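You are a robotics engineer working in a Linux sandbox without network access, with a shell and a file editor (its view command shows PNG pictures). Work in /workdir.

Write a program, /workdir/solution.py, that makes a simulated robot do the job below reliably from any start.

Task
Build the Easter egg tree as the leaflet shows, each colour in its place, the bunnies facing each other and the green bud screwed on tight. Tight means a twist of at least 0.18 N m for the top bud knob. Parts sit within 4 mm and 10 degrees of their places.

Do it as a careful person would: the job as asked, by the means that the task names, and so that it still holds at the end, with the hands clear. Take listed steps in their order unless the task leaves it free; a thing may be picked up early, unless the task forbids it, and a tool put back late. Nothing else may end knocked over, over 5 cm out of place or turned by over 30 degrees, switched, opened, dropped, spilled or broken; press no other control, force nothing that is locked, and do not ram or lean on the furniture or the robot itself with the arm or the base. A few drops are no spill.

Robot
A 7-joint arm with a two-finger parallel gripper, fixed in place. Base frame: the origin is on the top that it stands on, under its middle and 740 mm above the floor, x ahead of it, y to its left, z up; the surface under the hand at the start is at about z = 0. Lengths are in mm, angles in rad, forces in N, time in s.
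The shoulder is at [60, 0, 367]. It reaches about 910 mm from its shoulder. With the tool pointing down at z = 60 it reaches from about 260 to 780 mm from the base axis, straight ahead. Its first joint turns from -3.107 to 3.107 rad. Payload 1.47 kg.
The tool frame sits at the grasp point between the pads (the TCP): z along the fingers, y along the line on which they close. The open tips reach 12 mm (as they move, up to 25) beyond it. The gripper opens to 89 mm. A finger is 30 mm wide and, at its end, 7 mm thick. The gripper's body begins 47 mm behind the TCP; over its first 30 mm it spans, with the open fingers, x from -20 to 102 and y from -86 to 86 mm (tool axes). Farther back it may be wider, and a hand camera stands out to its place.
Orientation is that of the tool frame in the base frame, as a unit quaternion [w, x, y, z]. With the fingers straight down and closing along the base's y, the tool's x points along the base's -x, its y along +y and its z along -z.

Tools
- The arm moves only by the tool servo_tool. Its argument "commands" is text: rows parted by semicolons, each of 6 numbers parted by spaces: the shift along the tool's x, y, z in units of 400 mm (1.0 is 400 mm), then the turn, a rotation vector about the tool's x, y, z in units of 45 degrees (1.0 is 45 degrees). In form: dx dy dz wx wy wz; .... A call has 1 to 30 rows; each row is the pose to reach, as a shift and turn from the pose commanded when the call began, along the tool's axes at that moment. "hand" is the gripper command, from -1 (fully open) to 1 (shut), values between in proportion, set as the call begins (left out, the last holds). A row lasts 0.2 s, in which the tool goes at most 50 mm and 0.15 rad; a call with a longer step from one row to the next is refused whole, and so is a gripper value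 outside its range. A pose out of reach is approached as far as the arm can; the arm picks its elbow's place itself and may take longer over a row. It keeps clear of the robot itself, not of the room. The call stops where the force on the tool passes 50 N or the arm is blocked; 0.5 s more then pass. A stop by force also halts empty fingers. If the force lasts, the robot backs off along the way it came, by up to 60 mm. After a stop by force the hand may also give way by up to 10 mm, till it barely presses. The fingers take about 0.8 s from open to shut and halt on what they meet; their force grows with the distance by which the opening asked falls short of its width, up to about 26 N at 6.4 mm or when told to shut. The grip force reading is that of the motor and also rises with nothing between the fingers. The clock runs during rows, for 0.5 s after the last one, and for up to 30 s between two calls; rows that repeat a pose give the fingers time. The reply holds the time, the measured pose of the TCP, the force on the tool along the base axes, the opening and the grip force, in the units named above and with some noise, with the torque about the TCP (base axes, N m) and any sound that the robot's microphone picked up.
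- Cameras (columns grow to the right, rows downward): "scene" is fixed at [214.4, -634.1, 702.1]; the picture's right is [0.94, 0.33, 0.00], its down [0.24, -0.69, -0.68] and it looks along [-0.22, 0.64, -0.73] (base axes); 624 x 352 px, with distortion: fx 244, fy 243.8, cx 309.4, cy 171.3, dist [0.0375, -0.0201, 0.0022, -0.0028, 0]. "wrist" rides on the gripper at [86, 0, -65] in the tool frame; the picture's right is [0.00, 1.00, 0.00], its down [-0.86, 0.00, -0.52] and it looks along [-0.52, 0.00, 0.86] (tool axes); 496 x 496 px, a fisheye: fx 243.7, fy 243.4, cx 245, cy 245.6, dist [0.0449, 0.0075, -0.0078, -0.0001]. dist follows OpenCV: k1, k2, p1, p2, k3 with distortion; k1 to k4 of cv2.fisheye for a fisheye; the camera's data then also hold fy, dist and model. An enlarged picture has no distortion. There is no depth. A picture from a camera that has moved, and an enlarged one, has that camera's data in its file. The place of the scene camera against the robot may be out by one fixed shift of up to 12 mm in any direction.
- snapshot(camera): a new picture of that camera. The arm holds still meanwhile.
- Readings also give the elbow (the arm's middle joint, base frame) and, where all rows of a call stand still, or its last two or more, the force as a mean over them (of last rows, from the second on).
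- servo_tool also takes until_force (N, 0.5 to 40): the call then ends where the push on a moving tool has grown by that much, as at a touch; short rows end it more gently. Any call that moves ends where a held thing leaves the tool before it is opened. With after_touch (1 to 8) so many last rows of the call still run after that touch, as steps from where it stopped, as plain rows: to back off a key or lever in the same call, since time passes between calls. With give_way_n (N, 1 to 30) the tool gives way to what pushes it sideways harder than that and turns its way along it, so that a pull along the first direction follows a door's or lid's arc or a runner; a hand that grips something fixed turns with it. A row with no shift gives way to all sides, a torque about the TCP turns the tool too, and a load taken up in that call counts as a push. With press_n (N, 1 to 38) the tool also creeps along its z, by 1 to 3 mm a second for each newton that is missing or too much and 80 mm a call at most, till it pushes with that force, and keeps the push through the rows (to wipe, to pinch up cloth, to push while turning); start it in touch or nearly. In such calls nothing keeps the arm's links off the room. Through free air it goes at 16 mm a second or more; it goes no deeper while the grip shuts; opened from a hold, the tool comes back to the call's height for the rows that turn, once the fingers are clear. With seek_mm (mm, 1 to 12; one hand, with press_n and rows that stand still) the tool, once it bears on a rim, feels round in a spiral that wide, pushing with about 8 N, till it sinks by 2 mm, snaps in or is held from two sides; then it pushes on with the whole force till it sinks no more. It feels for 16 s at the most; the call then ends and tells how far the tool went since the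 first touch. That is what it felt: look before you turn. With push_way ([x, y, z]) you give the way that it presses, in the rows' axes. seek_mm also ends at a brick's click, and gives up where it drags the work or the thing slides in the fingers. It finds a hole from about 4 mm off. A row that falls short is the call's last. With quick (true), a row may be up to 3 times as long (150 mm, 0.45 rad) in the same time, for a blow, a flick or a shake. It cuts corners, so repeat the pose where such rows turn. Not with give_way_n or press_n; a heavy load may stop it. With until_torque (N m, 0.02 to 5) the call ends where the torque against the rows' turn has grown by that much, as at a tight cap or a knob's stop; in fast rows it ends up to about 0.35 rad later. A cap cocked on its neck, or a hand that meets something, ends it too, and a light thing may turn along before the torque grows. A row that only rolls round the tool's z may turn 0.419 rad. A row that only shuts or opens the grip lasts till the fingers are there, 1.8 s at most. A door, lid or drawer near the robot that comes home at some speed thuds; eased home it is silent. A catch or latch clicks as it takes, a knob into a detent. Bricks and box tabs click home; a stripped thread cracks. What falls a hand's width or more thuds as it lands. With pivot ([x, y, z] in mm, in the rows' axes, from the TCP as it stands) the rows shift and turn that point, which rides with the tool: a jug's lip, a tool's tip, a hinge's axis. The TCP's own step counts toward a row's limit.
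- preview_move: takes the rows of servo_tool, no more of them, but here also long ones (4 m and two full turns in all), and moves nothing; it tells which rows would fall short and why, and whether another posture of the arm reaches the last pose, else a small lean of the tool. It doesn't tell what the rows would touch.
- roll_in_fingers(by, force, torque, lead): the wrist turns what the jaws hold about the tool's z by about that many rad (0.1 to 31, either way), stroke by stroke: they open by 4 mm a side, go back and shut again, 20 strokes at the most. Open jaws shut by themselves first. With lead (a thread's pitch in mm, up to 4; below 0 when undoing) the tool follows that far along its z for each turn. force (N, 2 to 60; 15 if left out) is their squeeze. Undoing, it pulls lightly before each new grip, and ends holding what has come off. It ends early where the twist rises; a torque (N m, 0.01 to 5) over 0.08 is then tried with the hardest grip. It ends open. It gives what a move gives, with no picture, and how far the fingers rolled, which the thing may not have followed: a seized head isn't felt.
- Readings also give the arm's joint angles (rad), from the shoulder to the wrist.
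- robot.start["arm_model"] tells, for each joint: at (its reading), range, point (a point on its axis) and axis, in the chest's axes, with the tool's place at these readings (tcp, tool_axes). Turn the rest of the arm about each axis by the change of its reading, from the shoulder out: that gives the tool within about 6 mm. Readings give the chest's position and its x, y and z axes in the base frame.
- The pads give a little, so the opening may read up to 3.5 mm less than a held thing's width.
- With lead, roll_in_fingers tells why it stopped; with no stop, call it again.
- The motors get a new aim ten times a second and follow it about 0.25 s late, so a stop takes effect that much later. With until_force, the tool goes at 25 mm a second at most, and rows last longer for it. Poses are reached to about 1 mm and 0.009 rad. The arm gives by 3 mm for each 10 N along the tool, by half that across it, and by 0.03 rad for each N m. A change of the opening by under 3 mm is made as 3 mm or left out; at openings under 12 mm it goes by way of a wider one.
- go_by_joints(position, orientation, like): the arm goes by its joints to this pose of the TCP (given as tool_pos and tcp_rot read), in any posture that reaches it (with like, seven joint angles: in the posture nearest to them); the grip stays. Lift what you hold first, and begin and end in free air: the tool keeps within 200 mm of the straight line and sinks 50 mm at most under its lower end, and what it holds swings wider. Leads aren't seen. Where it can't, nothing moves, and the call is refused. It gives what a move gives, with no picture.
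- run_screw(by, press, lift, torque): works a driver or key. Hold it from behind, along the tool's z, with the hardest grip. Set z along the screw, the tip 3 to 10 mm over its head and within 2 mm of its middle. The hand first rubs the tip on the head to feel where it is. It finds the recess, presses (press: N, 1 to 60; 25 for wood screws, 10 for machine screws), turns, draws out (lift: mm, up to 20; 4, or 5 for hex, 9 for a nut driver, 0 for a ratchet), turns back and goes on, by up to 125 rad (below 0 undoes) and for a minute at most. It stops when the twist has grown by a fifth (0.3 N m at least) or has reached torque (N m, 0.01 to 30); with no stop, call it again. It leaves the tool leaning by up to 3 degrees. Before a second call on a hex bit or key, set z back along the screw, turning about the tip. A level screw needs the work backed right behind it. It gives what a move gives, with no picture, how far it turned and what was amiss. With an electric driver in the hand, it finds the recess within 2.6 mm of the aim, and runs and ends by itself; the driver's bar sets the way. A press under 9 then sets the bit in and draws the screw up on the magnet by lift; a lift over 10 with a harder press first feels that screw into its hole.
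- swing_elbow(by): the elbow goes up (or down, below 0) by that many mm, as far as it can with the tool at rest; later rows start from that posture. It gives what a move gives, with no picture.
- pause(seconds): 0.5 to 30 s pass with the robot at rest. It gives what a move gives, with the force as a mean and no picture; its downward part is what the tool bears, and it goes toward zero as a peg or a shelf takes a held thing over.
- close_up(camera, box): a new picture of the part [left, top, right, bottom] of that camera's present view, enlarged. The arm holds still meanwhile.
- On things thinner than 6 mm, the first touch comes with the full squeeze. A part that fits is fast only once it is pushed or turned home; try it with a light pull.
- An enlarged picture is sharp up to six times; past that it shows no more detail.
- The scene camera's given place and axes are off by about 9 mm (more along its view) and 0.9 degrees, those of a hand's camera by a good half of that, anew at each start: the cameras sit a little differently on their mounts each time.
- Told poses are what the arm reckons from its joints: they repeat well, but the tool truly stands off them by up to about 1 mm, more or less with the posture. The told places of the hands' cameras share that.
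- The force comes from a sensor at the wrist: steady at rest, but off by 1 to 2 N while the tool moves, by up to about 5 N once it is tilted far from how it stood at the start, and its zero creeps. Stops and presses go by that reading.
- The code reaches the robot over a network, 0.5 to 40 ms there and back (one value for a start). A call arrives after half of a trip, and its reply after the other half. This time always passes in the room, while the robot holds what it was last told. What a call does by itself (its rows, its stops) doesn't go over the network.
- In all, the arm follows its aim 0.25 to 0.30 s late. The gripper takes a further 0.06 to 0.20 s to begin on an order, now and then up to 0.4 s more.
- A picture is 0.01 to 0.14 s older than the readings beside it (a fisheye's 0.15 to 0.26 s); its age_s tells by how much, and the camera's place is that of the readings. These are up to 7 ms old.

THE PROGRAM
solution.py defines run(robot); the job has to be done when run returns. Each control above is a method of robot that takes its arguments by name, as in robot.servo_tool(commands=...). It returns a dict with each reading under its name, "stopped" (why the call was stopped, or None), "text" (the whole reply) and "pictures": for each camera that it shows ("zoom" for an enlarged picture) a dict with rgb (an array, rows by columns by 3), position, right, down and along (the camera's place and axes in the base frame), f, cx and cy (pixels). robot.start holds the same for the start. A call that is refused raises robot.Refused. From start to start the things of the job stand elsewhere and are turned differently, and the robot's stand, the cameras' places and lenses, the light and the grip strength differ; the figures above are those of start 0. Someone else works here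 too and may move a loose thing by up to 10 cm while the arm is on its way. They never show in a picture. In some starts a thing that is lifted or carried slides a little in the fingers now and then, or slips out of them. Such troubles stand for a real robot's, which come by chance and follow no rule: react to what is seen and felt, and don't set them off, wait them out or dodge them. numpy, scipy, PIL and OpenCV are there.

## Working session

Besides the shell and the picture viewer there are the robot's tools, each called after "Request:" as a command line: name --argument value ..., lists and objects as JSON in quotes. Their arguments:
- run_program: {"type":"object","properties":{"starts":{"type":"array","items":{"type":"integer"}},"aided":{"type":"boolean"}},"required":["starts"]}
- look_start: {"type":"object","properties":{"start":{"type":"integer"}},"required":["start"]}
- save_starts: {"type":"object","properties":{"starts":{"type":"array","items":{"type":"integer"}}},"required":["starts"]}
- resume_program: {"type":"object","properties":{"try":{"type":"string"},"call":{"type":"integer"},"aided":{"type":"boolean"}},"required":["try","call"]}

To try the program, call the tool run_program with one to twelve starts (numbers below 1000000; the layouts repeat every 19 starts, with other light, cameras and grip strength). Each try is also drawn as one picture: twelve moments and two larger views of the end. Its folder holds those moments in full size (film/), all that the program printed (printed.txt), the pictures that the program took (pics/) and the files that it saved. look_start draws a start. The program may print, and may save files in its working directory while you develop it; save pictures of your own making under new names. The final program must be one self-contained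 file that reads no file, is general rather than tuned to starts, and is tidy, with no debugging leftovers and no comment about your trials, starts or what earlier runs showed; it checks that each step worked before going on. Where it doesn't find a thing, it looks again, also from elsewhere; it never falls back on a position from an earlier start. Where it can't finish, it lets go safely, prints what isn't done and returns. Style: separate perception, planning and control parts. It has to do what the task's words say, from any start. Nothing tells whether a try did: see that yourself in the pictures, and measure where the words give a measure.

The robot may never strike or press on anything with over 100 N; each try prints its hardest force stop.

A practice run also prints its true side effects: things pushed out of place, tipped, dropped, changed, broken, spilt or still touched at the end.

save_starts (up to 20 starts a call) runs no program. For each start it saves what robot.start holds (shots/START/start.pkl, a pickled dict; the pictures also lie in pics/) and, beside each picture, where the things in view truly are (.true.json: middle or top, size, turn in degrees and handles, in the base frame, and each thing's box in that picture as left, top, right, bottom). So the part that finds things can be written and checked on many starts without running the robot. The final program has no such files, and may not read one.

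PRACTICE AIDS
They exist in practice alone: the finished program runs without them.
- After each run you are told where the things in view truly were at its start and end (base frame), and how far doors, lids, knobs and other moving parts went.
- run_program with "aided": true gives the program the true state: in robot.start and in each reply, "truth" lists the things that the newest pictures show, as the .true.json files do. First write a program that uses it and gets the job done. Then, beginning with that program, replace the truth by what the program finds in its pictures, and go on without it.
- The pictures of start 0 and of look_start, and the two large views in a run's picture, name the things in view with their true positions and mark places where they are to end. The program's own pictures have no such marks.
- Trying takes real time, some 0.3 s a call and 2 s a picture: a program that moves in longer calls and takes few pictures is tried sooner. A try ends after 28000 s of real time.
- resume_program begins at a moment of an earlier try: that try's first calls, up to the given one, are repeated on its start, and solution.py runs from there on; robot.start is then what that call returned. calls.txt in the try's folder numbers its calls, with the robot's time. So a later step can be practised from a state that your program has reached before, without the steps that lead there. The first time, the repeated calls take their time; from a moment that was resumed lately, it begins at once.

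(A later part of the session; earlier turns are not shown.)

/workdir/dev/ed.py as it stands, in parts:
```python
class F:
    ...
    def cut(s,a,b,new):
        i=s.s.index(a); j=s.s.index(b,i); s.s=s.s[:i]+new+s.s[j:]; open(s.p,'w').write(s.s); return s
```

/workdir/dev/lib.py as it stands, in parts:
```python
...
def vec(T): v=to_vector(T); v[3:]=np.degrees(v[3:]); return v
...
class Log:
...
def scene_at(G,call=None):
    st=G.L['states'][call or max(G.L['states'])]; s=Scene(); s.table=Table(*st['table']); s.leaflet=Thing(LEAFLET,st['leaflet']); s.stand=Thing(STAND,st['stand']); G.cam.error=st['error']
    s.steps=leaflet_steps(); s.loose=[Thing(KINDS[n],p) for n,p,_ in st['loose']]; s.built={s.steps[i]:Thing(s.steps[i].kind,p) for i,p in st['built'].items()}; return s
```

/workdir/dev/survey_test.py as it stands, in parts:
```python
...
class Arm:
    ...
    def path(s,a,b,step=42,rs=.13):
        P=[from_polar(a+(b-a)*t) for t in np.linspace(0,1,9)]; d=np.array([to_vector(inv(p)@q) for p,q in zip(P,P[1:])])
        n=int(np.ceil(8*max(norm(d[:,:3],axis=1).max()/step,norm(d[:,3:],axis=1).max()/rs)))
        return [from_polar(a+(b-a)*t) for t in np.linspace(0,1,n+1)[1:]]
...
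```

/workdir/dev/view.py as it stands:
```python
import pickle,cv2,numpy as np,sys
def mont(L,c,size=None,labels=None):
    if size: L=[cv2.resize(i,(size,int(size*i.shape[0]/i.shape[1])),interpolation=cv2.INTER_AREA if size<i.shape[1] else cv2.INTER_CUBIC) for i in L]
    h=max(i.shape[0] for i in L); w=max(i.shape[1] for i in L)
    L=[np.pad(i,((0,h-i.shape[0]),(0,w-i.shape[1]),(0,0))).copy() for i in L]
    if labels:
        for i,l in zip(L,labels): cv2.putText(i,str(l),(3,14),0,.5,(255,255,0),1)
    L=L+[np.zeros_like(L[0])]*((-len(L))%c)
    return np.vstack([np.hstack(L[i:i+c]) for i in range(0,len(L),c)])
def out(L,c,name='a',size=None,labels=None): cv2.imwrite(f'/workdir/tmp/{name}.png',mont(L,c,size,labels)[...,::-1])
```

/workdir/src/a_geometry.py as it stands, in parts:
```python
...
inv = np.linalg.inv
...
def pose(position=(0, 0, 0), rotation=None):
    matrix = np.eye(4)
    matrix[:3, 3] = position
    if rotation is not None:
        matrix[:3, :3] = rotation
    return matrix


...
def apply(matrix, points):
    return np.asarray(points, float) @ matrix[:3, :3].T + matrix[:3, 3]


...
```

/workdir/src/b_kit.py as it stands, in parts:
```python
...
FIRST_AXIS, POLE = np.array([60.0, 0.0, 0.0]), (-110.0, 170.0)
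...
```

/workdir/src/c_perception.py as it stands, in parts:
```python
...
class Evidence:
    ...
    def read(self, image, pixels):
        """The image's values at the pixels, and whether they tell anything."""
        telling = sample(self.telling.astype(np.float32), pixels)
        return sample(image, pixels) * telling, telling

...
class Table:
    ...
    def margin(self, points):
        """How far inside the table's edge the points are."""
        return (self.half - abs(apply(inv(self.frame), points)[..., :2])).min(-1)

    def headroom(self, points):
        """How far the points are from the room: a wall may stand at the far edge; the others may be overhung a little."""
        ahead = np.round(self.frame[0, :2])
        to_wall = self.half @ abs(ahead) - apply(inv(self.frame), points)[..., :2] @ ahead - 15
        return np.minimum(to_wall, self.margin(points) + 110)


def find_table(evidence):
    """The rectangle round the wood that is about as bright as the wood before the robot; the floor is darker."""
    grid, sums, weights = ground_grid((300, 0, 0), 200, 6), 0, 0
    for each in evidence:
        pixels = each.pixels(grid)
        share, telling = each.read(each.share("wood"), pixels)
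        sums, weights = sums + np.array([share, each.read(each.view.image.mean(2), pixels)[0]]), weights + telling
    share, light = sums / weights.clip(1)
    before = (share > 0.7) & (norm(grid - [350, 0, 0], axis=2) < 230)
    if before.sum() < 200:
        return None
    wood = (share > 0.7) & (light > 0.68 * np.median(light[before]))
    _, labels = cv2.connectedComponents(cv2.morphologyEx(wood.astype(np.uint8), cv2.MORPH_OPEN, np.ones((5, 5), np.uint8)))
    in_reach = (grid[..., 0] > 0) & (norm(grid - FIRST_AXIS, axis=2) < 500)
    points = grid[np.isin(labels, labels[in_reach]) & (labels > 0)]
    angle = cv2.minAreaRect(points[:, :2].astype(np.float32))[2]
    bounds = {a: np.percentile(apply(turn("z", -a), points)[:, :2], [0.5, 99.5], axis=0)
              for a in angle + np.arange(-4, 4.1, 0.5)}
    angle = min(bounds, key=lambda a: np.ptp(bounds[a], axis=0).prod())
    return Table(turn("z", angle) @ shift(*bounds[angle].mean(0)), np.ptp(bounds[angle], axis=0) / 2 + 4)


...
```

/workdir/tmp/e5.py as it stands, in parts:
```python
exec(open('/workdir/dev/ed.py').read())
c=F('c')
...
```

```bash
cd /workdir; sed -n 380,740p src/d_planning*
```

```text
            chain = (np.linspace(joints, plain, 21) + np.outer(np.sin(np.linspace(0, np.pi, 21)), bulge)).clip(*JOINT_LIMITS)
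            room = min(space.clearance(tool_at(posture), gap, load, posture) for posture in chain[2:])
            if room > 10:
                found.append((share - abs(fold) - 5 * bend + min(room, 40), chain[4::4]))
        if len(found) >= 4:
            break
    return [chain for _, chain in sorted(found, key=lambda way: -way[0])]


def viewpoint(target, distance, spin, tilt):
    """The pose of the tool from which the camera looks straight at the target; farther off where the arm is cramped."""
    tool = from_polar((heading(target - FIRST_AXIS), 0, 0, spin, tilt, 0))
    for extra in (0, 50, 100, 150):
        tool[:3, 3] = target - tool[:3, :3] @ apply(CAMERA_MOUNT, (0, 0, distance + extra))
        joints = likely_posture(tool)
        if joints is not None and joints[3] < 2.97 and swivel(joints) < 50:
            break
    return tool


# ---- Grasps -------------------------------------------------------------------------------------

HOVER = 65.0  # how far from a part the hand stops to look at it
SEATING_TILTS = (-25, -12, 0, 12, 25, 35, 45, 55, 63, 72)  # further down, the camera would only graze the part's place
TABLE_TILTS = (-45, -40, -35, *SEATING_TILTS)
TABLE_GAP = 1.8  # how near the fingers may come to the table


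@dataclass(eq=False)
class Hold:
    """A place to hold a part."""

    point: tuple
    width: float
    floor: float  # how low on the part the fingers may come as it is seated
    turn: tuple = ("z", 0)  # of the closing line from the part's y
    cost: float = 0.0
    pad_x: float = 0.0  # where across the pads it is best held
    pad_depth: float = 12.0  # and how far back from the fingertips
    overhang: float = 0.0  # how much wider the hand has to open to pass the rest of the part
    least_slant: float = 0.0  # of the tool to the part's axis
    slack: float = 0.0  # how much narrower the part may get by turning between the fingers


def holds(kind):
    length, _, height = np.ptp(kind.points, axis=0)
    end_to_end = Hold((0, 0, height / 2), height, 0, ("x", 90), cost=8)
    if kind in EGGS.values():
        return [Hold((0, 0, 16.5), 32.2, 2.5), end_to_end]
    if kind is TULIP:
        return [Hold((0, 0, 23.7), 32, SOCKET_DEPTH + 2.5)]
    if kind is BUD:
        return [Hold((0, 0, 27), 31.2, 3, pad_depth=19), end_to_end]
    if kind is SHORT_SLEEVE:
        return [Hold((0, 0, 15), 28, 2), end_to_end]
    if kind is LONG_SLEEVE:
        return [Hold((0, 0, 30), 28, 3), Hold((0, 0, 38), 28, 3, cost=0.4, pad_x=-6), end_to_end]
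    if kind in BUNNIES:
        tail_and_belly = [Hold((-4.1, y, 22.5), 43, SOCKET_DEPTH + 2, ("z", 90), cost=6, overhang=14, least_slant=50)
                          for y in (-2.5, 2.5)]
        return [Hold((3, 0, 36), 14, SOCKET_DEPTH + 3), Hold((15, 0, 42.5), 14, SOCKET_DEPTH + 3, cost=4), *tail_and_belly]
    return [Hold((x, 0, 7.5), 28, 1.8, cost=abs(x) / 40) for x in (0, 25, 40, 55, 70, 85) if x < length / 2 - 20]


def pad_point(hold, rooms):
    """Where on the pad the hold goes: well inside it, with the fingers off the ground. rooms: (tilt, height) pairs."""
    tip = fingertip(hold.width)
    options = sorted(itertools.product((0, -3, 3, -6, 6, -9, 9, -11, 11), (19, 15, 12, 10, 8, 6.5, 5, 4)),
                     key=lambda option: (option[0] - hold.pad_x) ** 2 / 2 + (hold.pad_depth - option[1]) ** 2)
    for x, depth in options:
        slopes = [(np.sin(np.radians(tilt)), np.cos(np.radians(tilt)), room) for tilt, room in rooms]
        if all((depth - 2) * cos + 13.5 * abs(sin) + x * sin + 2 <= room for sin, cos, room in slopes):
            return x, tip - depth
    return None


@dataclass(eq=False)
class Transfer:
    """A way to move a part: the tool's pose in the part's frame, the poses of the part, and the way in and out."""

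    cost: float
    part: Thing
    hold: Hold
    grasp: np.ndarray
    start: np.ndarray
    goal: np.ndarray
    way_out: np.ndarray
    opening: float


def same_poses(kind, frame):
    """The poses in which a part of that kind looks the same; a round part that lies keeps its y level."""
    period = kind.period or (15 if frame[2, 2] > 0.9 else 360)
    return [frame @ turn("z", angle) for angle in np.arange(0, 360, period)]


def leans(part):
    """The attitudes in which a part may be set down: from each it rocks or falls upright by itself."""
    if part.upright:
        return [UPRIGHT]
    if part.kind in BRANCHES:
        return [turn("x", 48 * np.sign(part.pose[2, 1]))]
    return [turn("y", angle) for angle in (0, 15, -15)]


def settled(kind, frame):
    """Where a part ends that is let go on the table: if it only leans, it tips upright about its lowest point."""
    if frame[2, 2] < (0.5 if kind in BRANCHES else 0.9):
        return frame
    pivot, upright = kind.points[apply(frame, kind.points)[:, 2].argmin()], turn("z", heading(frame[:2, 0]))
    return shift(*(apply(frame, pivot) - apply(upright, pivot))[:2]) @ upright


def waiting_poses(space, kind, spot, lean, seat=None):
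    """Standing poses on a spot; with a seat, those that are turned to the arm about as the seat is."""
    angles = np.arange(0, 360, 15)
    if kind.period and seat is not None:
        angle = heading(seat[:2, 0]) - heading(seat[:3, 3] - FIRST_AXIS) + heading(spot - FIRST_AXIS)
        angles = [angle + play + half_turn for play in (0, -25, 25) for half_turn in range(0, 360, kind.period)]
    frames = [pose(spot) @ turn("z", angle) @ kind.resting(lean) for angle in angles]
    return [frame for frame in frames if space.has_room(kind, frame)]


def lying_poses(space, part, spot):
    """The poses on a spot in which a part lies about as it does now and from which it is easiest to stand up."""
    kind, found = part.kind, []
    attitude = max(kind.lying, key=lambda lying: lying[2, :3] @ part.pose[2, :3])
    for angle in range(0, 360, 45):
        goal = pose(spot) @ turn("z", angle) @ kind.resting(pose(rotation=part.pose[:3, :3]) if kind in BRANCHES else attitude)
        onward = [waiting_poses(space, kind, spot, lean)[::2] for lean in leans(part) if space.has_room(kind, goal)]
        costs = [transfer.cost for goals in onward for transfer in transfers(space, Thing(kind, goal), goals, 40, TABLE_TILTS)]
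        found += [(min(costs), goal)] if costs else []
    return [goal for _, goal in sorted(found, key=lambda option: option[0])[:3]]


def resting_places(space, held, near, gap, opening):
    """Poses on the table in which the held part can be put down, the best first: standing, or else as it hangs."""
    found = []
    for spot, standing, angle in itertools.product(space.free_spots(held.kind, near), (True, False), range(0, 360, 30)):
        tool = pose(spot) @ turn("z", angle) @ (inv(held.pose) if standing else DOWN)
        fingers = moved_balls(tool, finger_balls(round(gap)))[:, 2].min() - 2
        tool = shift(0, 0, -min(fingers, apply(tool @ held.pose, held.kind.points)[:, 2].min())) @ tool
        effort = space.effort([tool, shift(0, 0, 50) @ tool], opening) if tool[2, 2] < -0.15 else None
        if effort is not None and space.has_room(held.kind, tool @ held.pose):
            found.append((effort + 20 * (not standing), tool @ held.pose))
    return [goal for _, goal in sorted(found, key=lambda option: option[0])[:4]]


def tilt_of(tool):
    return np.degrees(np.arctan2(tool[2, 0], -tool[2, 2]))


def face_grasps(branch):
    """Like grasps, for a branch on its edge or its back: the fingers come over its upper edge, between the pegs."""
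    side, pegs = np.sign(branch.pose[2, 1]), np.array([solid.centre[0] for solid in branch.kind.solids[1:]])
    for x, flip in itertools.product((0, -30, 30, -84, 84), (0, 180)):
        if abs(pegs - x).min() > 22 and abs(x) < pegs.max():
            hold = Hold((x, 3 * side, BRANCH_THICKNESS / 2), BRANCH_THICKNESS, 0)
            head_on = shift(*hold.point) @ turn("x", -90 * side) @ turn("z", flip) @ DOWN
            yield abs(x) / 30, hold, head_on @ shift(0, 0, -fingertip(hold.width)), [branch.pose]


def grasps(part, goal, tilts):
    """(cost, hold, grasp, fitting poses of the part) for taking a part and setting it at goal with the tool at a tilt."""
    kind, itself = part.kind, Obstacles([part])
    if kind in BRANCHES and not part.upright:
        yield from face_grasps(part) if goal[2, 2] < 0.9 else ()
        return
    attitude = UPRIGHT if goal[2, 2] > 0.995 else kind.resting(pose(rotation=goal[:3, :3]))
    on_table = apply(goal, kind.points)[:, 2].min() < 5
    for hold, flip, tilt in itertools.product(holds(kind), (0,) if part.upright and not kind.period else (0, 180), tilts):
        head_on = shift(*hold.point) @ turn(*hold.turn) @ turn("z", flip) @ DOWN
        slant = wrap(tilt - tilt_of(attitude @ head_on))
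        aim = head_on @ turn("y", slant)
        starts = [start for start in same_poses(kind, part.pose) if abs((start @ aim)[2, 1]) < 0.2]
        if not starts or abs((attitude @ aim)[2, 1]) > 0.2 or abs(slant) < hold.least_slant:
            continue
        first = starts[0] @ aim
        pad = pad_point(hold, [(tilt_of(first), first[2, 3] - apply(part.pose, kind.points)[:, 2].min() - TABLE_GAP),
                               (tilt, (attitude @ aim)[2, 3] - (TABLE_GAP if on_table else hold.floor))])
        if pad is None or not -50 < tilt_of(first) < 80:
            continue
        grasp = aim @ shift(-pad[0], 0, -pad[1])
        if itself.distances(moved_balls(starts[0] @ grasp, HOUSING_BALLS)).min() >= 3:
            yield hold.cost + (tilt / 35) ** 2 + (fingertip(hold.width) - pad[1] < 6) * 0.5, hold, grasp, starts


def ways_down(space, goals, grasp, width, rise):
    """For each goal onto which a part can be lowered by rise: (cost, that goal)."""
    heights = np.linspace(0, rise, int(rise / 20) + 2)
    for goal in goals:
        effort = space.effort([shift(0, 0, height) @ goal @ grasp for height in heights], width + 8)
        if effort is not None:
            yield effort, goal


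def ways_in(space, starts, grasp, width):
    """For each pose of the part that can be taken: (cost, that pose, the way out, the fingers' opening)."""
    for start in starts:
        tool = start @ grasp
        overhung = space.base.distances(np.array([[*start[:2, 3], 86, 0]]))[0] < 45
        way = unit(UP - tool[:3, 2] * (20 if abs(tool[2, 1]) > 0.3 else 4 if overhung else 0.5))
        for extra, cost in ((13, 0), (7, 1.5)):
            effort = space.effort([pose(way * d) @ tool for d in (0, 15, 35, HOVER)], width + extra)
            if effort is not None:
                yield effort + cost, start, way, width + extra
                break


def cheapest(options, count):
    return sorted(options, key=lambda option: option[0])[:count]


def typical_cost(options):
    """The mean cost of the three cheapest options, with a high price for each that is lacking."""
    return np.mean(([option[0] for option in cheapest(options, 3)] + [30] * 3)[:3])


def transfers(space, part, goals, rise, tilts):
    """All ways to take a part and lower it by rise onto one of the goals, the best first."""
    found = []
    for cost, hold, grasp, starts in grasps(part, goals[0], tilts) if goals else ():
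        width = hold.width + hold.overhang
        places = cheapest(ways_down(space, goals, grasp, width, rise), 3)
        picks = cheapest(ways_in(space, starts, grasp, width), 3) if places else []
        found += [Transfer(cost + pick[0] + place[0], part, hold, grasp, pick[1], place[1], *pick[2:])
                  for pick in picks for place in places]
    return sorted(found, key=lambda transfer: transfer.cost)


def rough_transfers(space, part):
    """Ways to lift out a small part whose holds are blocked: the fingers close on it at any angle, and it may turn."""
    itself, found = Obstacles([part]), []
    points = [holds(part.kind)[0].point] + [(0, 0, 9), (6, 0, 62)] * (part.kind in BUNNIES)
    for point, angle, tilt, aside, depth in itertools.product(
            points, range(0, 360, 15), (-35, -15, 0, 20, 40, 60), (0, -8, 8), (11, 4.5)):
        aim = pose(apply(part.pose, point)) @ turn("z", angle) @ DOWN @ turn("y", tilt)
        tool = aim @ shift(aside, 0, depth - fingertip(30))
        if moved_balls(tool, finger_balls(30))[:, 2].min() - 2 < TABLE_GAP or space.clearance(tool, 30) < 1:
            continue
        width = next((gap for gap in range(20, 78, 2)
                      if itself.distances(moved_balls(tool, np.r_[finger_balls(gap + 4), HOUSING_BALLS])).min() > 1), None)
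        if width:
            hold, grasp = Hold(point, width, 0, slack=width - 12), inv(part.pose) @ tool
            cost = width / 2 + abs(aside) / 4 - depth / 3
            found += [Transfer(cost + effort, part, hold, grasp, part.pose, part.pose, way, opening)
                      for effort, _, way, opening in ways_in(space, [part.pose], grasp, width)]
    return found


def step_transfers(space, part, step, seat):
    """All ways to take a part to the seat of a step, the best first."""
    return transfers(space, part, same_poses(step.kind, seat), step.depth + 30, (0,) if step.kind is BUD else SEATING_TILTS)


def seatings(space, step, seat):
    """The three easiest ways to lower a part onto its seat, wherever it was taken: (cost, the tool's pose, its opening)."""
    found, goals = [], same_poses(step.kind, seat)[::1 if step.kind.period else 2]
    for cost, hold, grasp, _ in cheapest(grasps(Thing(step.kind, UPRIGHT), seat, SEATING_TILTS), None):
        if len(found) < 3 or cost < found[-1][0]:
            width = hold.width + hold.overhang
            ways = ways_down(space, goals, grasp, width, step.depth + 30)
            found = cheapest(found + [(cost + effort, goal @ grasp, width + 8) for effort, goal in ways], 3)
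    return found


def pickings(space, part):
    """All ways to take a part, wherever it is to go: (cost, the tool's pose, its opening)."""
    return [(cost + effort, start @ grasp, opening) for cost, hold, grasp, starts in grasps(part, part.pose, TABLE_TILTS)
            for effort, start, _, opening in ways_in(space, starts, grasp, hold.width + hold.overhang)]


def hemmed_in(scene, steps):
    """The loose parts that will be much harder to take when their turn comes, as the tree will stand in the way."""
    found, around_stand = [], moved_balls(scene.stand.pose, part_balls(STAND)) + [0, 0, 0, 170]
    for part in in_the_way(scene.loose, around_stand):
        turn_of = max(i for i, step in enumerate(steps) if step.kind is part.kind)
        tree = [Thing(step.kind, scene.stand.pose @ step.seat) for step in steps[:turn_of] if step not in scene.built]
        later = typical_cost(pickings(Space(scene.fixtures() + tree, scene.table), part))
        if later > 8 and later > typical_cost(pickings(Space(scene.fixtures(), scene.table), part)) + 4:
            found.append(part)
    return found


def relay_places(space, part, step, seat):
    """For the spots from which a part is easiest to take to its seat, the poses in which to stand it there."""
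    kind, found = part.kind, []
    for spot in space.free_spots(kind, part.centre, 16):
        frames = waiting_poses(space, kind, spot, UPRIGHT, seat)
        for group in [[frame] for frame in frames] if kind.period or not frames else [frames]:
            onward = step_transfers(space, Thing(kind, group[0]), step, seat)[:6]
            if onward and (norm((spot - part.centre)[:2]) > 40 or kind.period and group[0][:3, 0] @ part.pose[:3, 0] < 0.9):
                found.append((np.mean([transfer.cost for transfer in onward]) + 6 - len(onward), group))
    return [group for _, group in cheapest(found, 6)]


# ---- The stand's place --------------------------------------------------------------------------

LOW_SEAT = 50.0  # seats below this height are the ones that may be out of reach
FINGER_ROOM = 15.0  # what is kept free round the stand, so that the parts next to it can still be taken


def post_grasps(space, frame):
    """The three best (cost, grasp) for lifting the stand by its post; it hangs steadiest if the fingers close along its y."""
    found = []
    for angle, tilt in itertools.product((0, 90, 180, 270), (0, -20, 20, -40, 40)):
        grasp = shift(*POST, POST_TOP - 12) @ turn("z", angle) @ DOWN @ turn("y", tilt)
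        effort = space.effort([frame @ grasp, shift(0, 0, HOVER) @ frame @ grasp], 30)
        if effort is not None:
            found.append((effort + abs(tilt) / 8 + angle % 180 / 45, grasp))
    return cheapest(found, 3)


def stand_sweep(start, goal, margin=0.0):
    """The balls that the stand passes through on its way, grown by margin."""
    change, balls = to_vector(inv(start) @ goal), part_balls(STAND) + [0, 0, 0, margin]
    return np.vstack([moved_balls(start @ from_vector(change * share), balls) for share in (0.25, 0.5, 0.75, 1)])


def stand_strain(scene, steps, trapped, frame):
    """How hard it is to reach the trapped parts and the low seats that are still empty, with the stand at frame."""
    things = [scene.leaflet, Thing(STAND, frame)]
    strain = 5 * sum(typical_cost(pickings(Space(things, scene.table), part)) for part in trapped)
    for step in steps:
        if step.seat[2, 3] < LOW_SEAT and step not in scene.built:
            ways = seatings(Space(things, scene.table), step, frame @ step.seat)
            strain += typical_cost(ways) + 100 * (not ways)
        things.append(Thing(step.kind, frame @ step.seat))
    return strain


def stand_move(scene, steps, trapped, worth):
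    """(goal, grasp) for moving the stand to where the work is easier by more than worth; None if there is no such place."""
    if any(step.seat[2, 3] > LOW_SEAT for step in scene.built):
        return None
    start, space, options = scene.stand.pose, Space([scene.leaflet], scene.table), []
    movable = [part for part in scene.loose if part not in trapped]
    seats = np.array([step.seat[:3, 3] for step in steps if step.seat[2, 3] < LOW_SEAT])
    offsets, lifts = [(0, 0), *circle(44, n=8), *circle(90, n=12), *circle(140, n=12)], post_grasps(space, start)
    for offset, angle in itertools.product(offsets, (0, -12, 12, -25, 25)):
        goal = shift(*offset) @ start @ turn("z", angle)
        balls = stand_sweep(start, goal)
        grasp = next((grasp for _, grasp in lifts if space.effort([goal @ grasp], 30) is not None), None)
        room = min(space.room.distances(balls).min(), scene.table.margin(balls[:, :3]).min())
        if grasp is not None and room > 25 and not in_the_way(trapped, balls):
            crowded = in_the_way(movable, stand_sweep(start, goal, FINGER_ROOM))
            cost = norm(offset) / 20 + abs(angle) / 20 + sum(3 + part.kind.radius / 8 for part in crowded)
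            crowding = (230 - norm((apply(goal, seats) - FIRST_AXIS)[:, :2], axis=1)).clip(0).max() / 4
            crowding += sum(max(0, 250 - norm((part.centre - goal[:3, 3])[:2])) / 8 for part in trapped)
            options.append((cost + crowding, cost, goal, grasp))
    options = [(stand_strain(scene, steps, trapped, goal) + cost, goal, grasp)
               for _, cost, goal, grasp in cheapest(options, 20 if trapped else 10)]
    for strain, goal, grasp in cheapest(options, 1):
        if strain + worth < stand_strain(scene, steps, trapped, start):
            return goal, grasp
    return None
```

```bash
cd /workdir; cat tmp/t_stop.py; cat dev/lib.py; cat dev/suffix.py; cat dev/n; cat dev/calls.py; ls runs | tail -30
```

```text
exec(open('/workdir/dev/lib.py').read())
for r in sys.argv[1:]:
    G=Log(r); S=scene_at(G); print(r,vec(S.table.frame),S.table.half,np.round(S.table.frame[0,:2]))
    for i,(n,k,x,t) in enumerate(G.calls):
        if 'passed its limit' in (x.get('stopped') or ''): print('  ',i,n,x['tool_pos'],apply(inv(S.table.frame),x['tool_pos']),x['contact_force'],np.round(x['joint angles'],2))
import glob,pickle,sys,time
sys.path.insert(0,'/workdir/dev')
for f in sorted(glob.glob('/workdir/src/[a-f]_*.py')): exec(compile(open(f).read(),f,'exec'))
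from view import out
np.set_printoptions(precision=2,suppress=True,linewidth=170)
PAL=np.array([[200,170,120],[255,140,0],[110,50,20],[230,100,60],[255,0,0],[255,255,255],[120,200,100],[0,110,0],[60,120,255],[150,60,220],[255,130,190],[255,255,0],[0,0,0],[170,90,70]],float)
def classes(v): return (v.shares(v.image)@PAL).astype(np.uint8)
def load(r): return pickle.load(open(glob.glob(f'/workdir/runs/{r}/log.pkl')[0] if '_' in r else glob.glob(f'/workdir/runs/{r}*/log.pkl')[0],'rb'))
def draw(v,things,around=()):
    im=v.picture['rgb'].copy()
    for t in things:
        o=[a for a in around if a is not t]+([] if t.kind.name=='fingers' else [Thing(fingers_kind(v.gap),UPRIGHT,True)])
        for pc,X,u,n in outline_samples(v,t,o,5):
            for p in u: cv2.circle(im,tuple((p*16).astype(int)),10,(0,255,255),-1,cv2.LINE_AA,4)
    return im
def vec(T): v=to_vector(T); v[3:]=np.degrees(v[3:]); return v
KINDS={k.name:k for k in [s.kind for s in leaflet_steps()]+[STAND,LEAFLET,ROBOT_BASE]}
class Log:
    def __init__(s,r):
        s.L=load(r); s.cam=Camera(); s.cache={}; s.fits=s.L['fits']; s.calls=s.L['calls']; s.cam.wood=s.fits[-1]['wood']; s.cam.error=s.fits[-1]['error']
    def gap(s,i):
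        for n,k,r,t in s.calls[:s.L['pics'][i]['call']][::-1]:
            if 'finger_gap' in r: return r['finger_gap']
        return 88.9
    def view(s,i):
        if i not in s.cache:
            p=dict(s.L['pics'][i]); p['rgb']=cv2.imdecode(np.frombuffer(p['rgb'],np.uint8),1); s.cache[i]=View(s.cam,p,s.gap(i))
        return s.cache[i]
    def thing(s,t,gap=None): return Thing(fingers_kind(gap) if t[0]=='fingers' else KINDS[t[0]],t[1].copy(),t[2])
    def show(s,n,last=2):
        f=s.fits[n]; s.cam.error=f['error']; around=[s.thing(t) for t in f['around']]
        return [draw(s.view(i),[s.thing(g['thing'],gap) for g in f['guesses'] if not g['views'] or i in g['views']],around) for i,gap in f['views'][-last:]]
def scene_at(G,call=None):
    st=G.L['states'][call or max(G.L['states'])]; s=Scene(); s.table=Table(*st['table']); s.leaflet=Thing(LEAFLET,st['leaflet']); s.stand=Thing(STAND,st['stand']); G.cam.error=st['error']
    s.steps=leaflet_steps(); s.loose=[Thing(KINDS[n],p) for n,p,_ in st['loose']]; s.built={s.steps[i]:Thing(s.steps[i].kind,p) for i,p in st['built'].items()}; return s


# ---- DEV LOGGING (not in the final file)
import pickle, time, traceback, os, sys
np.set_printoptions(precision=1, suppress=True, linewidth=170)
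LOG = dict(calls=[], pics=[], fits=[], notes=[], states={})
def _vec(T): v = to_vector(T); v[3:] = np.degrees(v[3:]); return v
def note(*a):
    LOG['notes'].append('[%d] ' % len(LOG['calls']) + ' '.join(str(x) for x in a))
USUAL = ('stops so far', 'out of reach, approached as far as the arm can: row 1', 'clock', 'tool_pos', 'tcp_rot', 'contact_force', 'ft_torque', 'finger_gap', 'grip_force', 'joint', 'elbow', 'chest', 'mean force', 'stopped', 'fingers rolled', 'strokes')
class Recorder:
    def __init__(s, robot): s.r = robot; s.start = robot.start; s.Refused = robot.Refused
    def __getattr__(s, name):
        def call(**kw):
            t = time.time(); reply = getattr(s.r, name)(**kw)
            for k, p in reply.get('pictures', {}).items():
                p['index'] = len(LOG['pics']); LOG['pics'].append({**p, 'rgb': cv2.imencode('.png', p['rgb'])[1].tobytes(), 'call': len(LOG['calls']) + 1})
            LOG['calls'].append((name, kw, {k: v for k, v in reply.items() if k != 'pictures'}, time.time() - t))
            if name not in ('snapshot', 'close_up', 'preview_move'):
                odd = [l for l in reply['text'].split('\n') if not l.startswith(USUAL)]
                if odd: note('ODD', odd)
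            return reply
        return call
_fit = fit
def _th(t): return (t.kind.name, t.pose.copy(), t.in_hand)
def fit(guesses, views, around=(), reaches=(4, 2, 1, 0.6), mount_spread=None):
    e0 = views[0].camera.error if views else None
    _fit(guesses, views, around, reaches, mount_spread)
    who = sys._getframe(1).f_code.co_name
    LOG['fits'].append(dict(who=who, call=len(LOG['calls']), views=[(v.picture['index'], v.gap) for v in views], around=[_th(t) for t in [*around, *(views[-1].hand[1:] if views else [])] if all(t is not g.thing for g in guesses)],
        reaches=reaches, e0=e0, error=views[0].camera.error, wood=views[0].camera.wood,
        guesses=[dict(thing=_th(g.thing), first=g.first, frame=g.frame, spread=g.spread, support=g.support(), views=g.views and [v.picture['index'] for v in g.views]) for g in guesses]))
    g = guesses[-1]
    if sys._getframe(2).f_code.co_name not in ('find_loose', 'confirm') and who != 'find_loose':
        d = _vec(inv(g.frame) @ g.thing.pose @ inv(g.first) @ g.frame); wide = who in ('attempt', 'track_branch', 'sits')
        note(' #%d' % (len(LOG['fits']) - 1), who, g.thing.kind.name, d, 's%.2f' % g.support(), '!' * bool(not wide and who not in ('find_fixtures', 'calibrate') and (g.support() < 0.7 or norm(d[:3]) > (4.5 if who == 'locate' else 2.5))))
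_presence = presence
def presence(view, thing, others):
    r = _presence(view, thing, others)
    if r is not None: note(' #p%d presence' % view.picture['index'], thing.kind.name, '%.2f' % r, '')
    return r
def _wrap(cls, name, after=None):
    f = getattr(cls, name)
    def g(self, *a, **k):
        try: r = f(self, *a, **k)
        except Trouble as e:
            if not getattr(e, 'noted', 0): e.noted = 1; note('TROUBLE in', name, e)
            raise
        if after: after(self, r, *a, **k)
        return r
    setattr(cls, name, g)
def _state(job):
    s = job.scene
    return dict(table=(s.table.frame, s.table.half), leaflet=s.leaflet.pose, stand=s.stand.pose, loose=[_th(t) for t in s.loose], built={job.steps.index(k): t.pose for k, t in s.built.items()},
                error=job.arm.camera.error, wood=job.arm.camera.wood, offset=job.arm.offset, held=job.arm.held and _th(job.arm.held), grip_gap=job.arm.grip_gap, release_gap=job.arm.release_gap, tight=(job.bud_grasp, job.bud_twist))
def _keep(job, *a, **k): LOG['states'][len(LOG['calls'])] = _state(job)
KINDS = {k.name: k for k in [s.kind for s in leaflet_steps()] + [STAND, LEAFLET, ROBOT_BASE]}
def restore(job, st):
    s = job.scene; s.table = Table(*st['table']); s.leaflet = Thing(LEAFLET, st['leaflet']); s.stand = Thing(STAND, st['stand'])
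    s.loose = [Thing(KINDS[n], p) for n, p, _ in st['loose']]; s.built = {job.steps[i]: Thing(job.steps[i].kind, p) for i, p in st['built'].items()}
    job.arm.camera.error, job.arm.camera.wood, job.arm.camera.calibrated = st['error'], st['wood'], True; job.bud_grasp, job.bud_twist = st['tight'] if isinstance(st.get('tight'), tuple) else (None, None)
    if st.get('held'): job.arm.held, job.arm.grip_gap = Thing(KINDS[st['held'][0]], st['held'][1], True), st['grip_gap']; job.arm.release_gap = st.get('release_gap', st['grip_gap'] + 10)
def _chosen(job, t, *a, **k):
    if t: note('plan', t.part.kind.name, '' if t.part.upright else 'LYING', 'c%.1f' % t.cost, 'hold', t.hold.point, np.round(to_polar(t.start @ t.grasp)[:5]).astype(int), np.round(to_polar(t.goal @ t.grasp)[:5]).astype(int), '!' * bool(t.cost > 12))
    else: note('plan none of', len(a[0]))
_wrap(Job, 'choose', _chosen)
_wrap(Job, 'look_round', lambda j, r: (note('LOOKED mount', _vec(j.arm.camera.error), 'found', len(j.scene.loose), 'of', len(j.missing()), [t.kind.name for t in j.scene.loose if not t.upright]), _keep(j)))
_wrap(Job, 'build', lambda j, r, s: (note('BUILT', s.kind.name, ''), _keep(j)))
_wrap(Job, 'take', lambda j, r, t: note('taken gap', j.arm.gap, ''))
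_wrap(Job, 'work')
_wrap(Job, 'inspect')
_wrap(Job, 'put_down', lambda j, r, g: (note('PUT DOWN', j.scene.loose[-1].kind.name), _keep(j)))
_wrap(Arm, 'feel', lambda a, r, way, steps, force, **k: note('feel', force, r, a.tool[:3, 3], LOG['calls'][-1][2]['contact_force'], '!' * (force > 5)))
_wrap(Arm, 'twist', lambda a, r: note('twist %.3f' % r, 'grip', max(c[2].get('grip_force', 0) for c in LOG['calls'][-5:])))
_wrap(Job, 'insert', lambda j, r, s: note('home', (inv(j.scene.seat(s)) @ j.arm.tool @ j.arm.held.pose)[:3, 3], ''))
_wrap(Arm, 'command', lambda a, r, name, **k: name != 'servo_tool' and note(name, r, a.told, LOG['calls'][-1][2].get('fingers rolled', ''), '' if name != 'roll_in_fingers' else '.'))
_track_held = Scene.track_held
def _track(self, held, views, play):
    first = held.pose; r = _track_held(self, held, views, play); d = _vec(held.pose @ inv(first)); m = norm(apply(held.pose, held.kind.centre) - apply(first, held.kind.centre))
    if m > 1.2 or norm(d[3:]) > 3 or r < 0.7: note('SLID', held.kind.name, '%.1f mm %.1f deg s%.2f' % (m, norm(d[3:]), r))
    return r
Scene.track_held = _track
_wrap(Scene, 'track_branch', lambda s, r, step, v: note('branch', step.kind.name, _vec(inv(s.seat(step)) @ s.built[step].pose), 's%.2f' % r, '!' * bool(r < 0.7)))
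_wrap(Scene, 'doubts', lambda s, r, v: r and note('DOUBTS', [x.kind.name for x in r]))
_wrap(Job, 'unwind' if 0 else 'free_hand')
if RESUME:
    _look = Job.look_round
    def _first(j): restore(j, RESUME); _keep(j); Job.look_round = _look
    Job.look_round = _first
def run(robot):
    t0 = time.time(); job = None
    try:
        job = Job(Recorder(robot)); DEV_HOOK(job)
    except Exception as e:
        note('EXC', traceback.format_exc()[-700:] if not isinstance(e, Trouble) else e); print(LOG['notes'][-1])
    try: _keep(job)
    except Exception: pass
    print('%d calls %d pics %.0fs (robot %.0fs)' % (len(LOG['calls']), len(LOG['pics']), time.time() - t0, sum(c[3] for c in LOG['calls'])))
    pickle.dump(LOG, open('log.pkl', 'wb')); open('notes.txt', 'w').write('\n'.join(LOG['notes']) + '\n')

_free_run = Space.free_run
def _fr(self, joints, tools):
    r = _free_run(self, joints, tools)
    if r < len(tools): note('CUT', r, 'of', len(tools), joints, '!')
    return r
Space.free_run = _fr
_stand_move = stand_move
def stand_move(scene, steps, trapped, worth):
    r = _stand_move(scene, steps, trapped, worth)
    if r: note('MOVE STAND', r[0][:2, 3] - scene.stand.pose[:2, 3], _vec(inv(scene.stand.pose) @ r[0])[5].round(), '!')
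    return r
_wrap(Job, 'place_stand', _keep)
_wrap(Scene, 'sits', lambda s, r, step, v: r is not True and note('SITS', step.kind.name, r, '!' * (r is False)))
#!/bin/bash
# short notes of runs: only flagged lines
for f in /workdir/runs/$1*/notes.txt; do echo "== $f" | sed 's#/workdir/runs/##;s#/notes.txt##'; grep -v ' $\|plan none\|heard: thud\| confirm ' $f | cut -c1-170; done
exec(open('/workdir/dev/lib.py').read())
G=Log(sys.argv[1])
for i,c in list(enumerate(G.calls))[int(sys.argv[2]):int(sys.argv[3])]:
    r=c[2]
    if c[0]=='preview_move': print(i+1,'pv',c[1]['commands'].count(';')+1,r['text'][:200])
    elif 'tool_pos' in r:
        w,x,y,z=r['tcp_rot']; print(i+1,c[0][:5],c[1].get('commands','').count(';')+1,to_polar(pose(r['tool_pos'],Rotation.from_quat([x,y,z,w]).as_matrix())).round().astype(int),np.array(r['joint angles']),r['finger_gap'],r['contact_force'],r['stopped'] or '')
056_start104
057_start105
057_start112
057_start113
057_start114
057_start115
057_start116
058_start112
059_start112
060_start112
061_start117
061_start118
061_start119
061_start120
061_start121
061_start122
061_start123
062_start119
063_start124
063_start125
063_start126
063_start127
063_start128
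063_start129
064_start130
064_start131
064_start132
064_start133
064_start134
064_start135
```

```bash
cd /workdir; cat > tmp/t_tab.py <<'E'
exec(open('/workdir/dev/lib.py').read())
import re,os
seen={}
for d in sorted(glob.glob('/workdir/runs/0[56]*_start*'),reverse=True):
    n=int(d.split('start')[1]); 
    if n%19 in seen or not os.path.exists(d+'/log.pkl'): continue
    try:
        G=Log(os.path.basename(d)); S=scene_at(G)
    except Exception as e: continue
    seen[n%19]=1
    T=S.table; b=apply(inv(T.frame),FIRST_AXIS)
    print(n%19,os.path.basename(d),vec(T.frame)[[0,1,5]],T.half,'base in table',b[:2],'leaflet',apply(inv(T.frame),S.leaflet.pose[:3,3])[:2])
E
python3 tmp/t_tab.py | sort -n; dev/n 064_start133 | head -30; dev/n 064_start134 | head -40
```

```text
0 064_start133 [286.47 120.56  90.5 ] [609.01 408.73] base in table [-118.58  227.51] leaflet [ 247.04 -305.44]
1 064_start134 [ 289.78 -111.81   46.47] [617.34 414.22] base in table [-77.22 243.6 ] leaflet [ 319.64 -289.15]
2 064_start135 [354.98  26.4   46.32] [608.74 406.32] base in table [-222.83  195.09] leaflet [ 233.29 -316.35]
3 061_start117 [287.31  15.62  89.47] [610.85 409.25] base in table [-17.72 227.16] leaflet [ 303.85 -298.09]
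4 061_start118 [ 247.5 -154.5   45. ] [608.58 407.05] base in table [-23.33 241.83] leaflet [ 255.06 -304.07]
5 062_start119 [284.51 116.48  90.36] [607.01 401.7 ] base in table [-115.06  225.24] leaflet [ 252.16 -307.64]
6 061_start120 [280.83  22.66   1.  ] [412.4  608.31] base in table [-221.19  -18.8 ] leaflet [314.44 241.82]
7 061_start121 [284.44 115.77  89.5 ] [599.8  400.47] base in table [-117.73  223.42] leaflet [ 258.01 -301.63]
8 061_start122 [284.05 318.53  91.5 ] [609.56 406.29] base in table [-312.56  232.31] leaflet [ 245.16 -313.  ]
9 061_start123 [282.26 221.95  91.  ] [609.07 404.61] base in table [-218.04  226.1 ] leaflet [ 243.34 -289.18]
10 063_start124 [285. -81.  90.] [601. 403.] base in table [ 81. 225.] leaflet [ 251.04 -304.98]
11 063_start125 [283.49 118.82  90.5 ] [607.24 405.77] base in table [-116.86  224.51] leaflet [ 248.91 -308.46]
12 063_start126 [282.49  17.35  90.5 ] [603.27 404.92] base in table [-15.41 222.64] leaflet [ 212.92 -290.7 ]
13 063_start127 [286.03 -78.07  91.  ] [614.91 412.5 ] base in table [ 82.   224.63] leaflet [ 247.83 -307.85]
14 063_start128 [284.49 221.94  91.  ] [614.95 407.95] base in table [-217.99  228.32] leaflet [ 242.84 -308.85]
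15 063_start129 [283.16 120.32   0.27] [410.76 605.04] base in table [-223.73 -119.25] leaflet [310.62 271.59]
16 064_start130 [283.63 -81.45   0.85] [409.32 609.98] base in table [-222.4    84.74] leaflet [312.27 248.21]
17 064_start131 [286.37 119.11  90.5 ] [613.58 409.01] base in table [-117.13  227.4 ] leaflet [ 267.65 -292.9 ]
18 064_start132 [289.42  20.32  90.5 ] [616.2  411.73] base in table [-18.31 229.59] leaflet [ 247.47 -300.77]
== 064_start133
[97] LOOKED mount [ 2.   0.3 -3.  -0.2 -0.4  0.2] found 19 of 19 ['bud']
[118] TROUBLE in build a move was stopped: stopped in row 19: the force on the tool passed its limit at 50 N (the readings are from after the stop); the commanded pose is
[176]  #81 track_stand stand [-3.7 -1.4  0.3 -0.  -0.  -1.2] s0.10 !
[176] LOOKED mount [ 2.   0.3 -3.  -0.2 -0.4  0.2] found 18 of 19 ['bud']
[181] SLID tulip 1.3 mm 5.6 deg s0.72
[186] PUT DOWN tulip
[287] TROUBLE in command the tulip has slipped out of the hand
[352] LOOKED mount [ 2.   0.3 -3.  -0.2 -0.4  0.2] found 17 of 17 ['bud']
[379] DROPPED white bunny [-104.  -23.  101.]
[382] TROUBLE in build the white bunny has slipped out of the hand
[494] SITS white bunny False !
[506] LOOKED mount [ 2.   0.3 -3.  -0.2 -0.4  0.2] found 16 of 17 ['bud']
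[506] TROUBLE in build no white bunny is to be seen
[630] LOOKED mount [ 2.   0.3 -3.  -0.2 -0.4  0.2] found 16 of 17 ['bud']
[630] TROUBLE in build no white bunny is to be seen
[757] LOOKED mount [ 2.   0.3 -3.  -0.2 -0.4  0.2] found 17 of 17 ['bud', 'white bunny']
[761] plan white bunny LYING c12.1 hold (15, 0, 42.5) [ 56 389  51  31 -46] [  89  299   47 -134   72] !
[783] PUT DOWN white bunny
[787] plan white bunny  c14.2 hold (15, 0, 42.5) [  87  290   56 -132    0] [ 49 290  69  33   0] !
[859] plan short sleeve  c12.8 hold (0, 0, 15) [ 66 673  26 -66  63] [ 28 272  49  98  63] !
[877] CUT 13 of 14 [ 2.7 -0.6 -2.8  2.1 -2.6 -1.3  0.5] !
[882] TROUBLE in command a move was refused: it found no way there; nothing moved
[944] feel 7 True [296.9 157.4  79.4] [1.1, 0.6, -4.4] !
[947] feel 9 True [296.8 157.5  74.2] [-0.4, -0.9, 0.4] !
[1158] DROPPED medium branch [ -4.  34. 237.]
[1161] TROUBLE in build the medium branch has slipped out of the hand
[1221] SITS medium branch False !
[1233] LOOKED mount [ 2.   0.3 -3.  -0.2 -0.4  0.2] found 8 of 8 ['bud', 'medium branch']
[1233] TROUBLE in build no medium branch can be brought to its place
== 064_start134
[100] LOOKED mount [-1.1 -0.4 15.2 -0.   0.1  0.3] found 19 of 19 ['bud']
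[100] MOVE STAND [0. 0.] 25.0 !
[244] DROPPED brown bunny [ 88. -14. 102.]
[247] TROUBLE in build the brown bunny has slipped out of the hand
[310] SITS brown bunny False !
[321] LOOKED mount [-1.1 -0.4 15.2 -0.   0.1  0.3] found 16 of 16 ['brown bunny', 'bud']
[345] PUT DOWN brown bunny
[406] PUT DOWN short sleeve
[410] plan short sleeve  c12.5 hold (0, 0, 15) [-102  282   27  102   63] [ -26  273   49 -120   63] !
[628] TROUBLE in take a move was stopped: stopped in row 21: the force on the tool passed its limit at 50 N (the readings are from after the stop); the commanded pose is 
[689] LOOKED mount [-1.1 -0.4 15.2 -0.   0.1  0.3] found 10 of 10 ['bud']
[697] TROUBLE in take a move was stopped: stopped in row 19: the force on the tool passed its limit at 58 N (the readings are from after the stop); the commanded pose is 
[814] LOOKED mount [-1.1 -0.4 15.2 -0.   0.1  0.3] found 10 of 10 ['bud']
[821] TROUBLE in take a move was stopped: stopped in row 21: the force on the tool passed its limit at 50 N (the readings are from after the stop); the commanded pose is 
[925] LOOKED mount [-1.1 -0.4 15.2 -0.   0.1  0.3] found 10 of 10 ['bud']
[933] TROUBLE in take a move was stopped: stopped in row 5: the force on the tool passed its limit at 50 N (the readings are from after the stop); the commanded pose is n
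[1047] LOOKED mount [-1.1 -0.4 15.2 -0.   0.1  0.3] found 10 of 10 ['bud']
[1071] DROPPED blue egg [102.  23. 138.]
[1074] TROUBLE in build the blue egg has slipped out of the hand
```

```bash
cd /workdir; python3 - <<'E'
exec(open('/workdir/dev/ed.py').read())
F('c').cut('        """How far the points are from the room: a wall', '\n\ndef find_table', '''        """How far the points are from the room: a wall may stand at the far long edge; the others may be overhung a little."""
        across = self.half.argmin()
        base, local = (apply(inv(self.frame), each)[..., across] for each in (FIRST_AXIS, points))
        return np.minimum(self.half[across] - 15 + np.sign(base) * local, self.margin(points) + 110)
''')
E
cat dev/ed.py; sed -n 455,475p src/c_perception.py; python3 dev/calls.py 064_start133 95 120; grep -l "stand is not" runs/0[3-6]*/notes.txt
```

```text
class F:
    def __init__(s,c):
        import glob; s.p=glob.glob(f'/workdir/src/{c}_*.py')[0]; s.s=open(s.p).read()
    def rep(s,a,b):
        assert s.s.count(a)>=1,('missing',a); s.s=s.s.replace(a,b); open(s.p,'w').write(s.s); return s
    def cut(s,a,b,new):
        i=s.s.index(a); j=s.s.index(b,i); s.s=s.s[:i]+new+s.s[j:]; open(s.p,'w').write(s.s); return s
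@dataclass(eq=False)
class Table:
    frame: np.ndarray
    half: np.ndarray

    def margin(self, points):
        """How far inside the table's edge the points are."""
        return (self.half - abs(apply(inv(self.frame), points)[..., :2])).min(-1)

    def headroom(self, points):
        """How far the points are from the room: a wall may stand at the far long edge; the others may be overhung a little."""
        across = self.half.argmin()
        base, local = (apply(inv(self.frame), each)[..., across] for each in (FIRST_AXIS, points))
        return np.minimum(self.half[across] - 15 + np.sign(base) * local, self.margin(points) + 110)


def find_table(evidence):
    """The rectangle round the wood that is about as bright as the wood before the robot; the floor is darker."""
    grid, sums, weights = ground_grid((300, 0, 0), 200, 6), 0, 0
    for each in evidence:
        pixels = each.pixels(grid)
98 pv 1 every row is in reach
99 servo 7 [  53  345  381 -108   31    0] [ 0.21 -0.41  0.88  2.19 -0.18  1.45  2.  ] 15.1 [0.0, 0.0, 0.0] 
100 pv 5 every row is in reach
101 pv 5 every row is in reach
102 servo 3 [  53  345  380 -108   31    0] [ 0.21 -0.41  0.88  2.19 -0.18  1.45  2.  ] 45.2 [0.1, 0.1, 0.0] 
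103 pv 5 every row is in reach
104 servo 21 [-21 387 103  -9 -12   0] [-0.24  0.31 -0.14  2.36  0.12  0.68  0.04] 45.2 [0.3, 0.3, 0.2] 
107 servo 5 [-21 383  90  -9 -12   0] [-0.24  0.34 -0.14  2.37  0.14  0.64  0.03] 45.2 [0.2, -0.1, 0.1] 
108 servo 4 [-21 384  90  -8 -12   0] [-0.24  0.35 -0.14  2.36  0.13  0.65  0.03] 45.2 [0.2, 0.0, 0.1] 
109 servo 4 [-21 384  90  -9 -12   0] [-0.24  0.35 -0.14  2.37  0.13  0.65  0.04] 45.2 [0.4, 0.0, 0.3] 
110 servo 4 [-21 385  90  -9 -12   0] [-0.24  0.35 -0.14  2.36  0.13  0.65  0.04] 45.2 [0.5, 0.2, 0.3] 
111 servo 13 [-21 380  37  -9 -12   0] [-0.26  0.49 -0.11  2.36  0.17  0.5   0.01] 45.2 [0.2, 0.0, 0.1] 
113 servo 3 [-21 380  37  -9 -12   0] [-0.26  0.49 -0.11  2.36  0.17  0.5   0.01] 32.0 [0.1, 0.0, 0.2] 
114 servo 10 [-21 383  76  -9 -12   0] [-0.24  0.38 -0.13  2.37  0.14  0.6   0.03] 32.0 [0.5, -0.1, -0.1] 
116 pv 9 every row is in reach
117 servo 22 [ 17 429 241  20 -12   0] [ 0.15  0.12  0.19  2.13 -0.09  1.09 -0.25] 32.0 [0.1, 0.1, 0.2] 
118 servo 20 [ 37 295 103  34 -12   0] [ 0.29  0.09  0.38  2.71 -0.28  0.55 -0.29] 32.0 [0.0, 0.4, 2.4] stopped in row 19: the force on the tool passed its limit at 50 N (the readings are from after the stop); the commanded pose is now the measured one
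119 pv 2 every row is in reach
120 servo 10 [ 37 295 297  34 -12   0] [ 0.35 -0.44  0.34  2.51  0.02  1.23 -0.59] 32.0 [0.2, -0.2, 0.0] 
runs/049_start12/notes.txt
runs/052_start6/notes.txt
runs/063_start124/notes.txt
```

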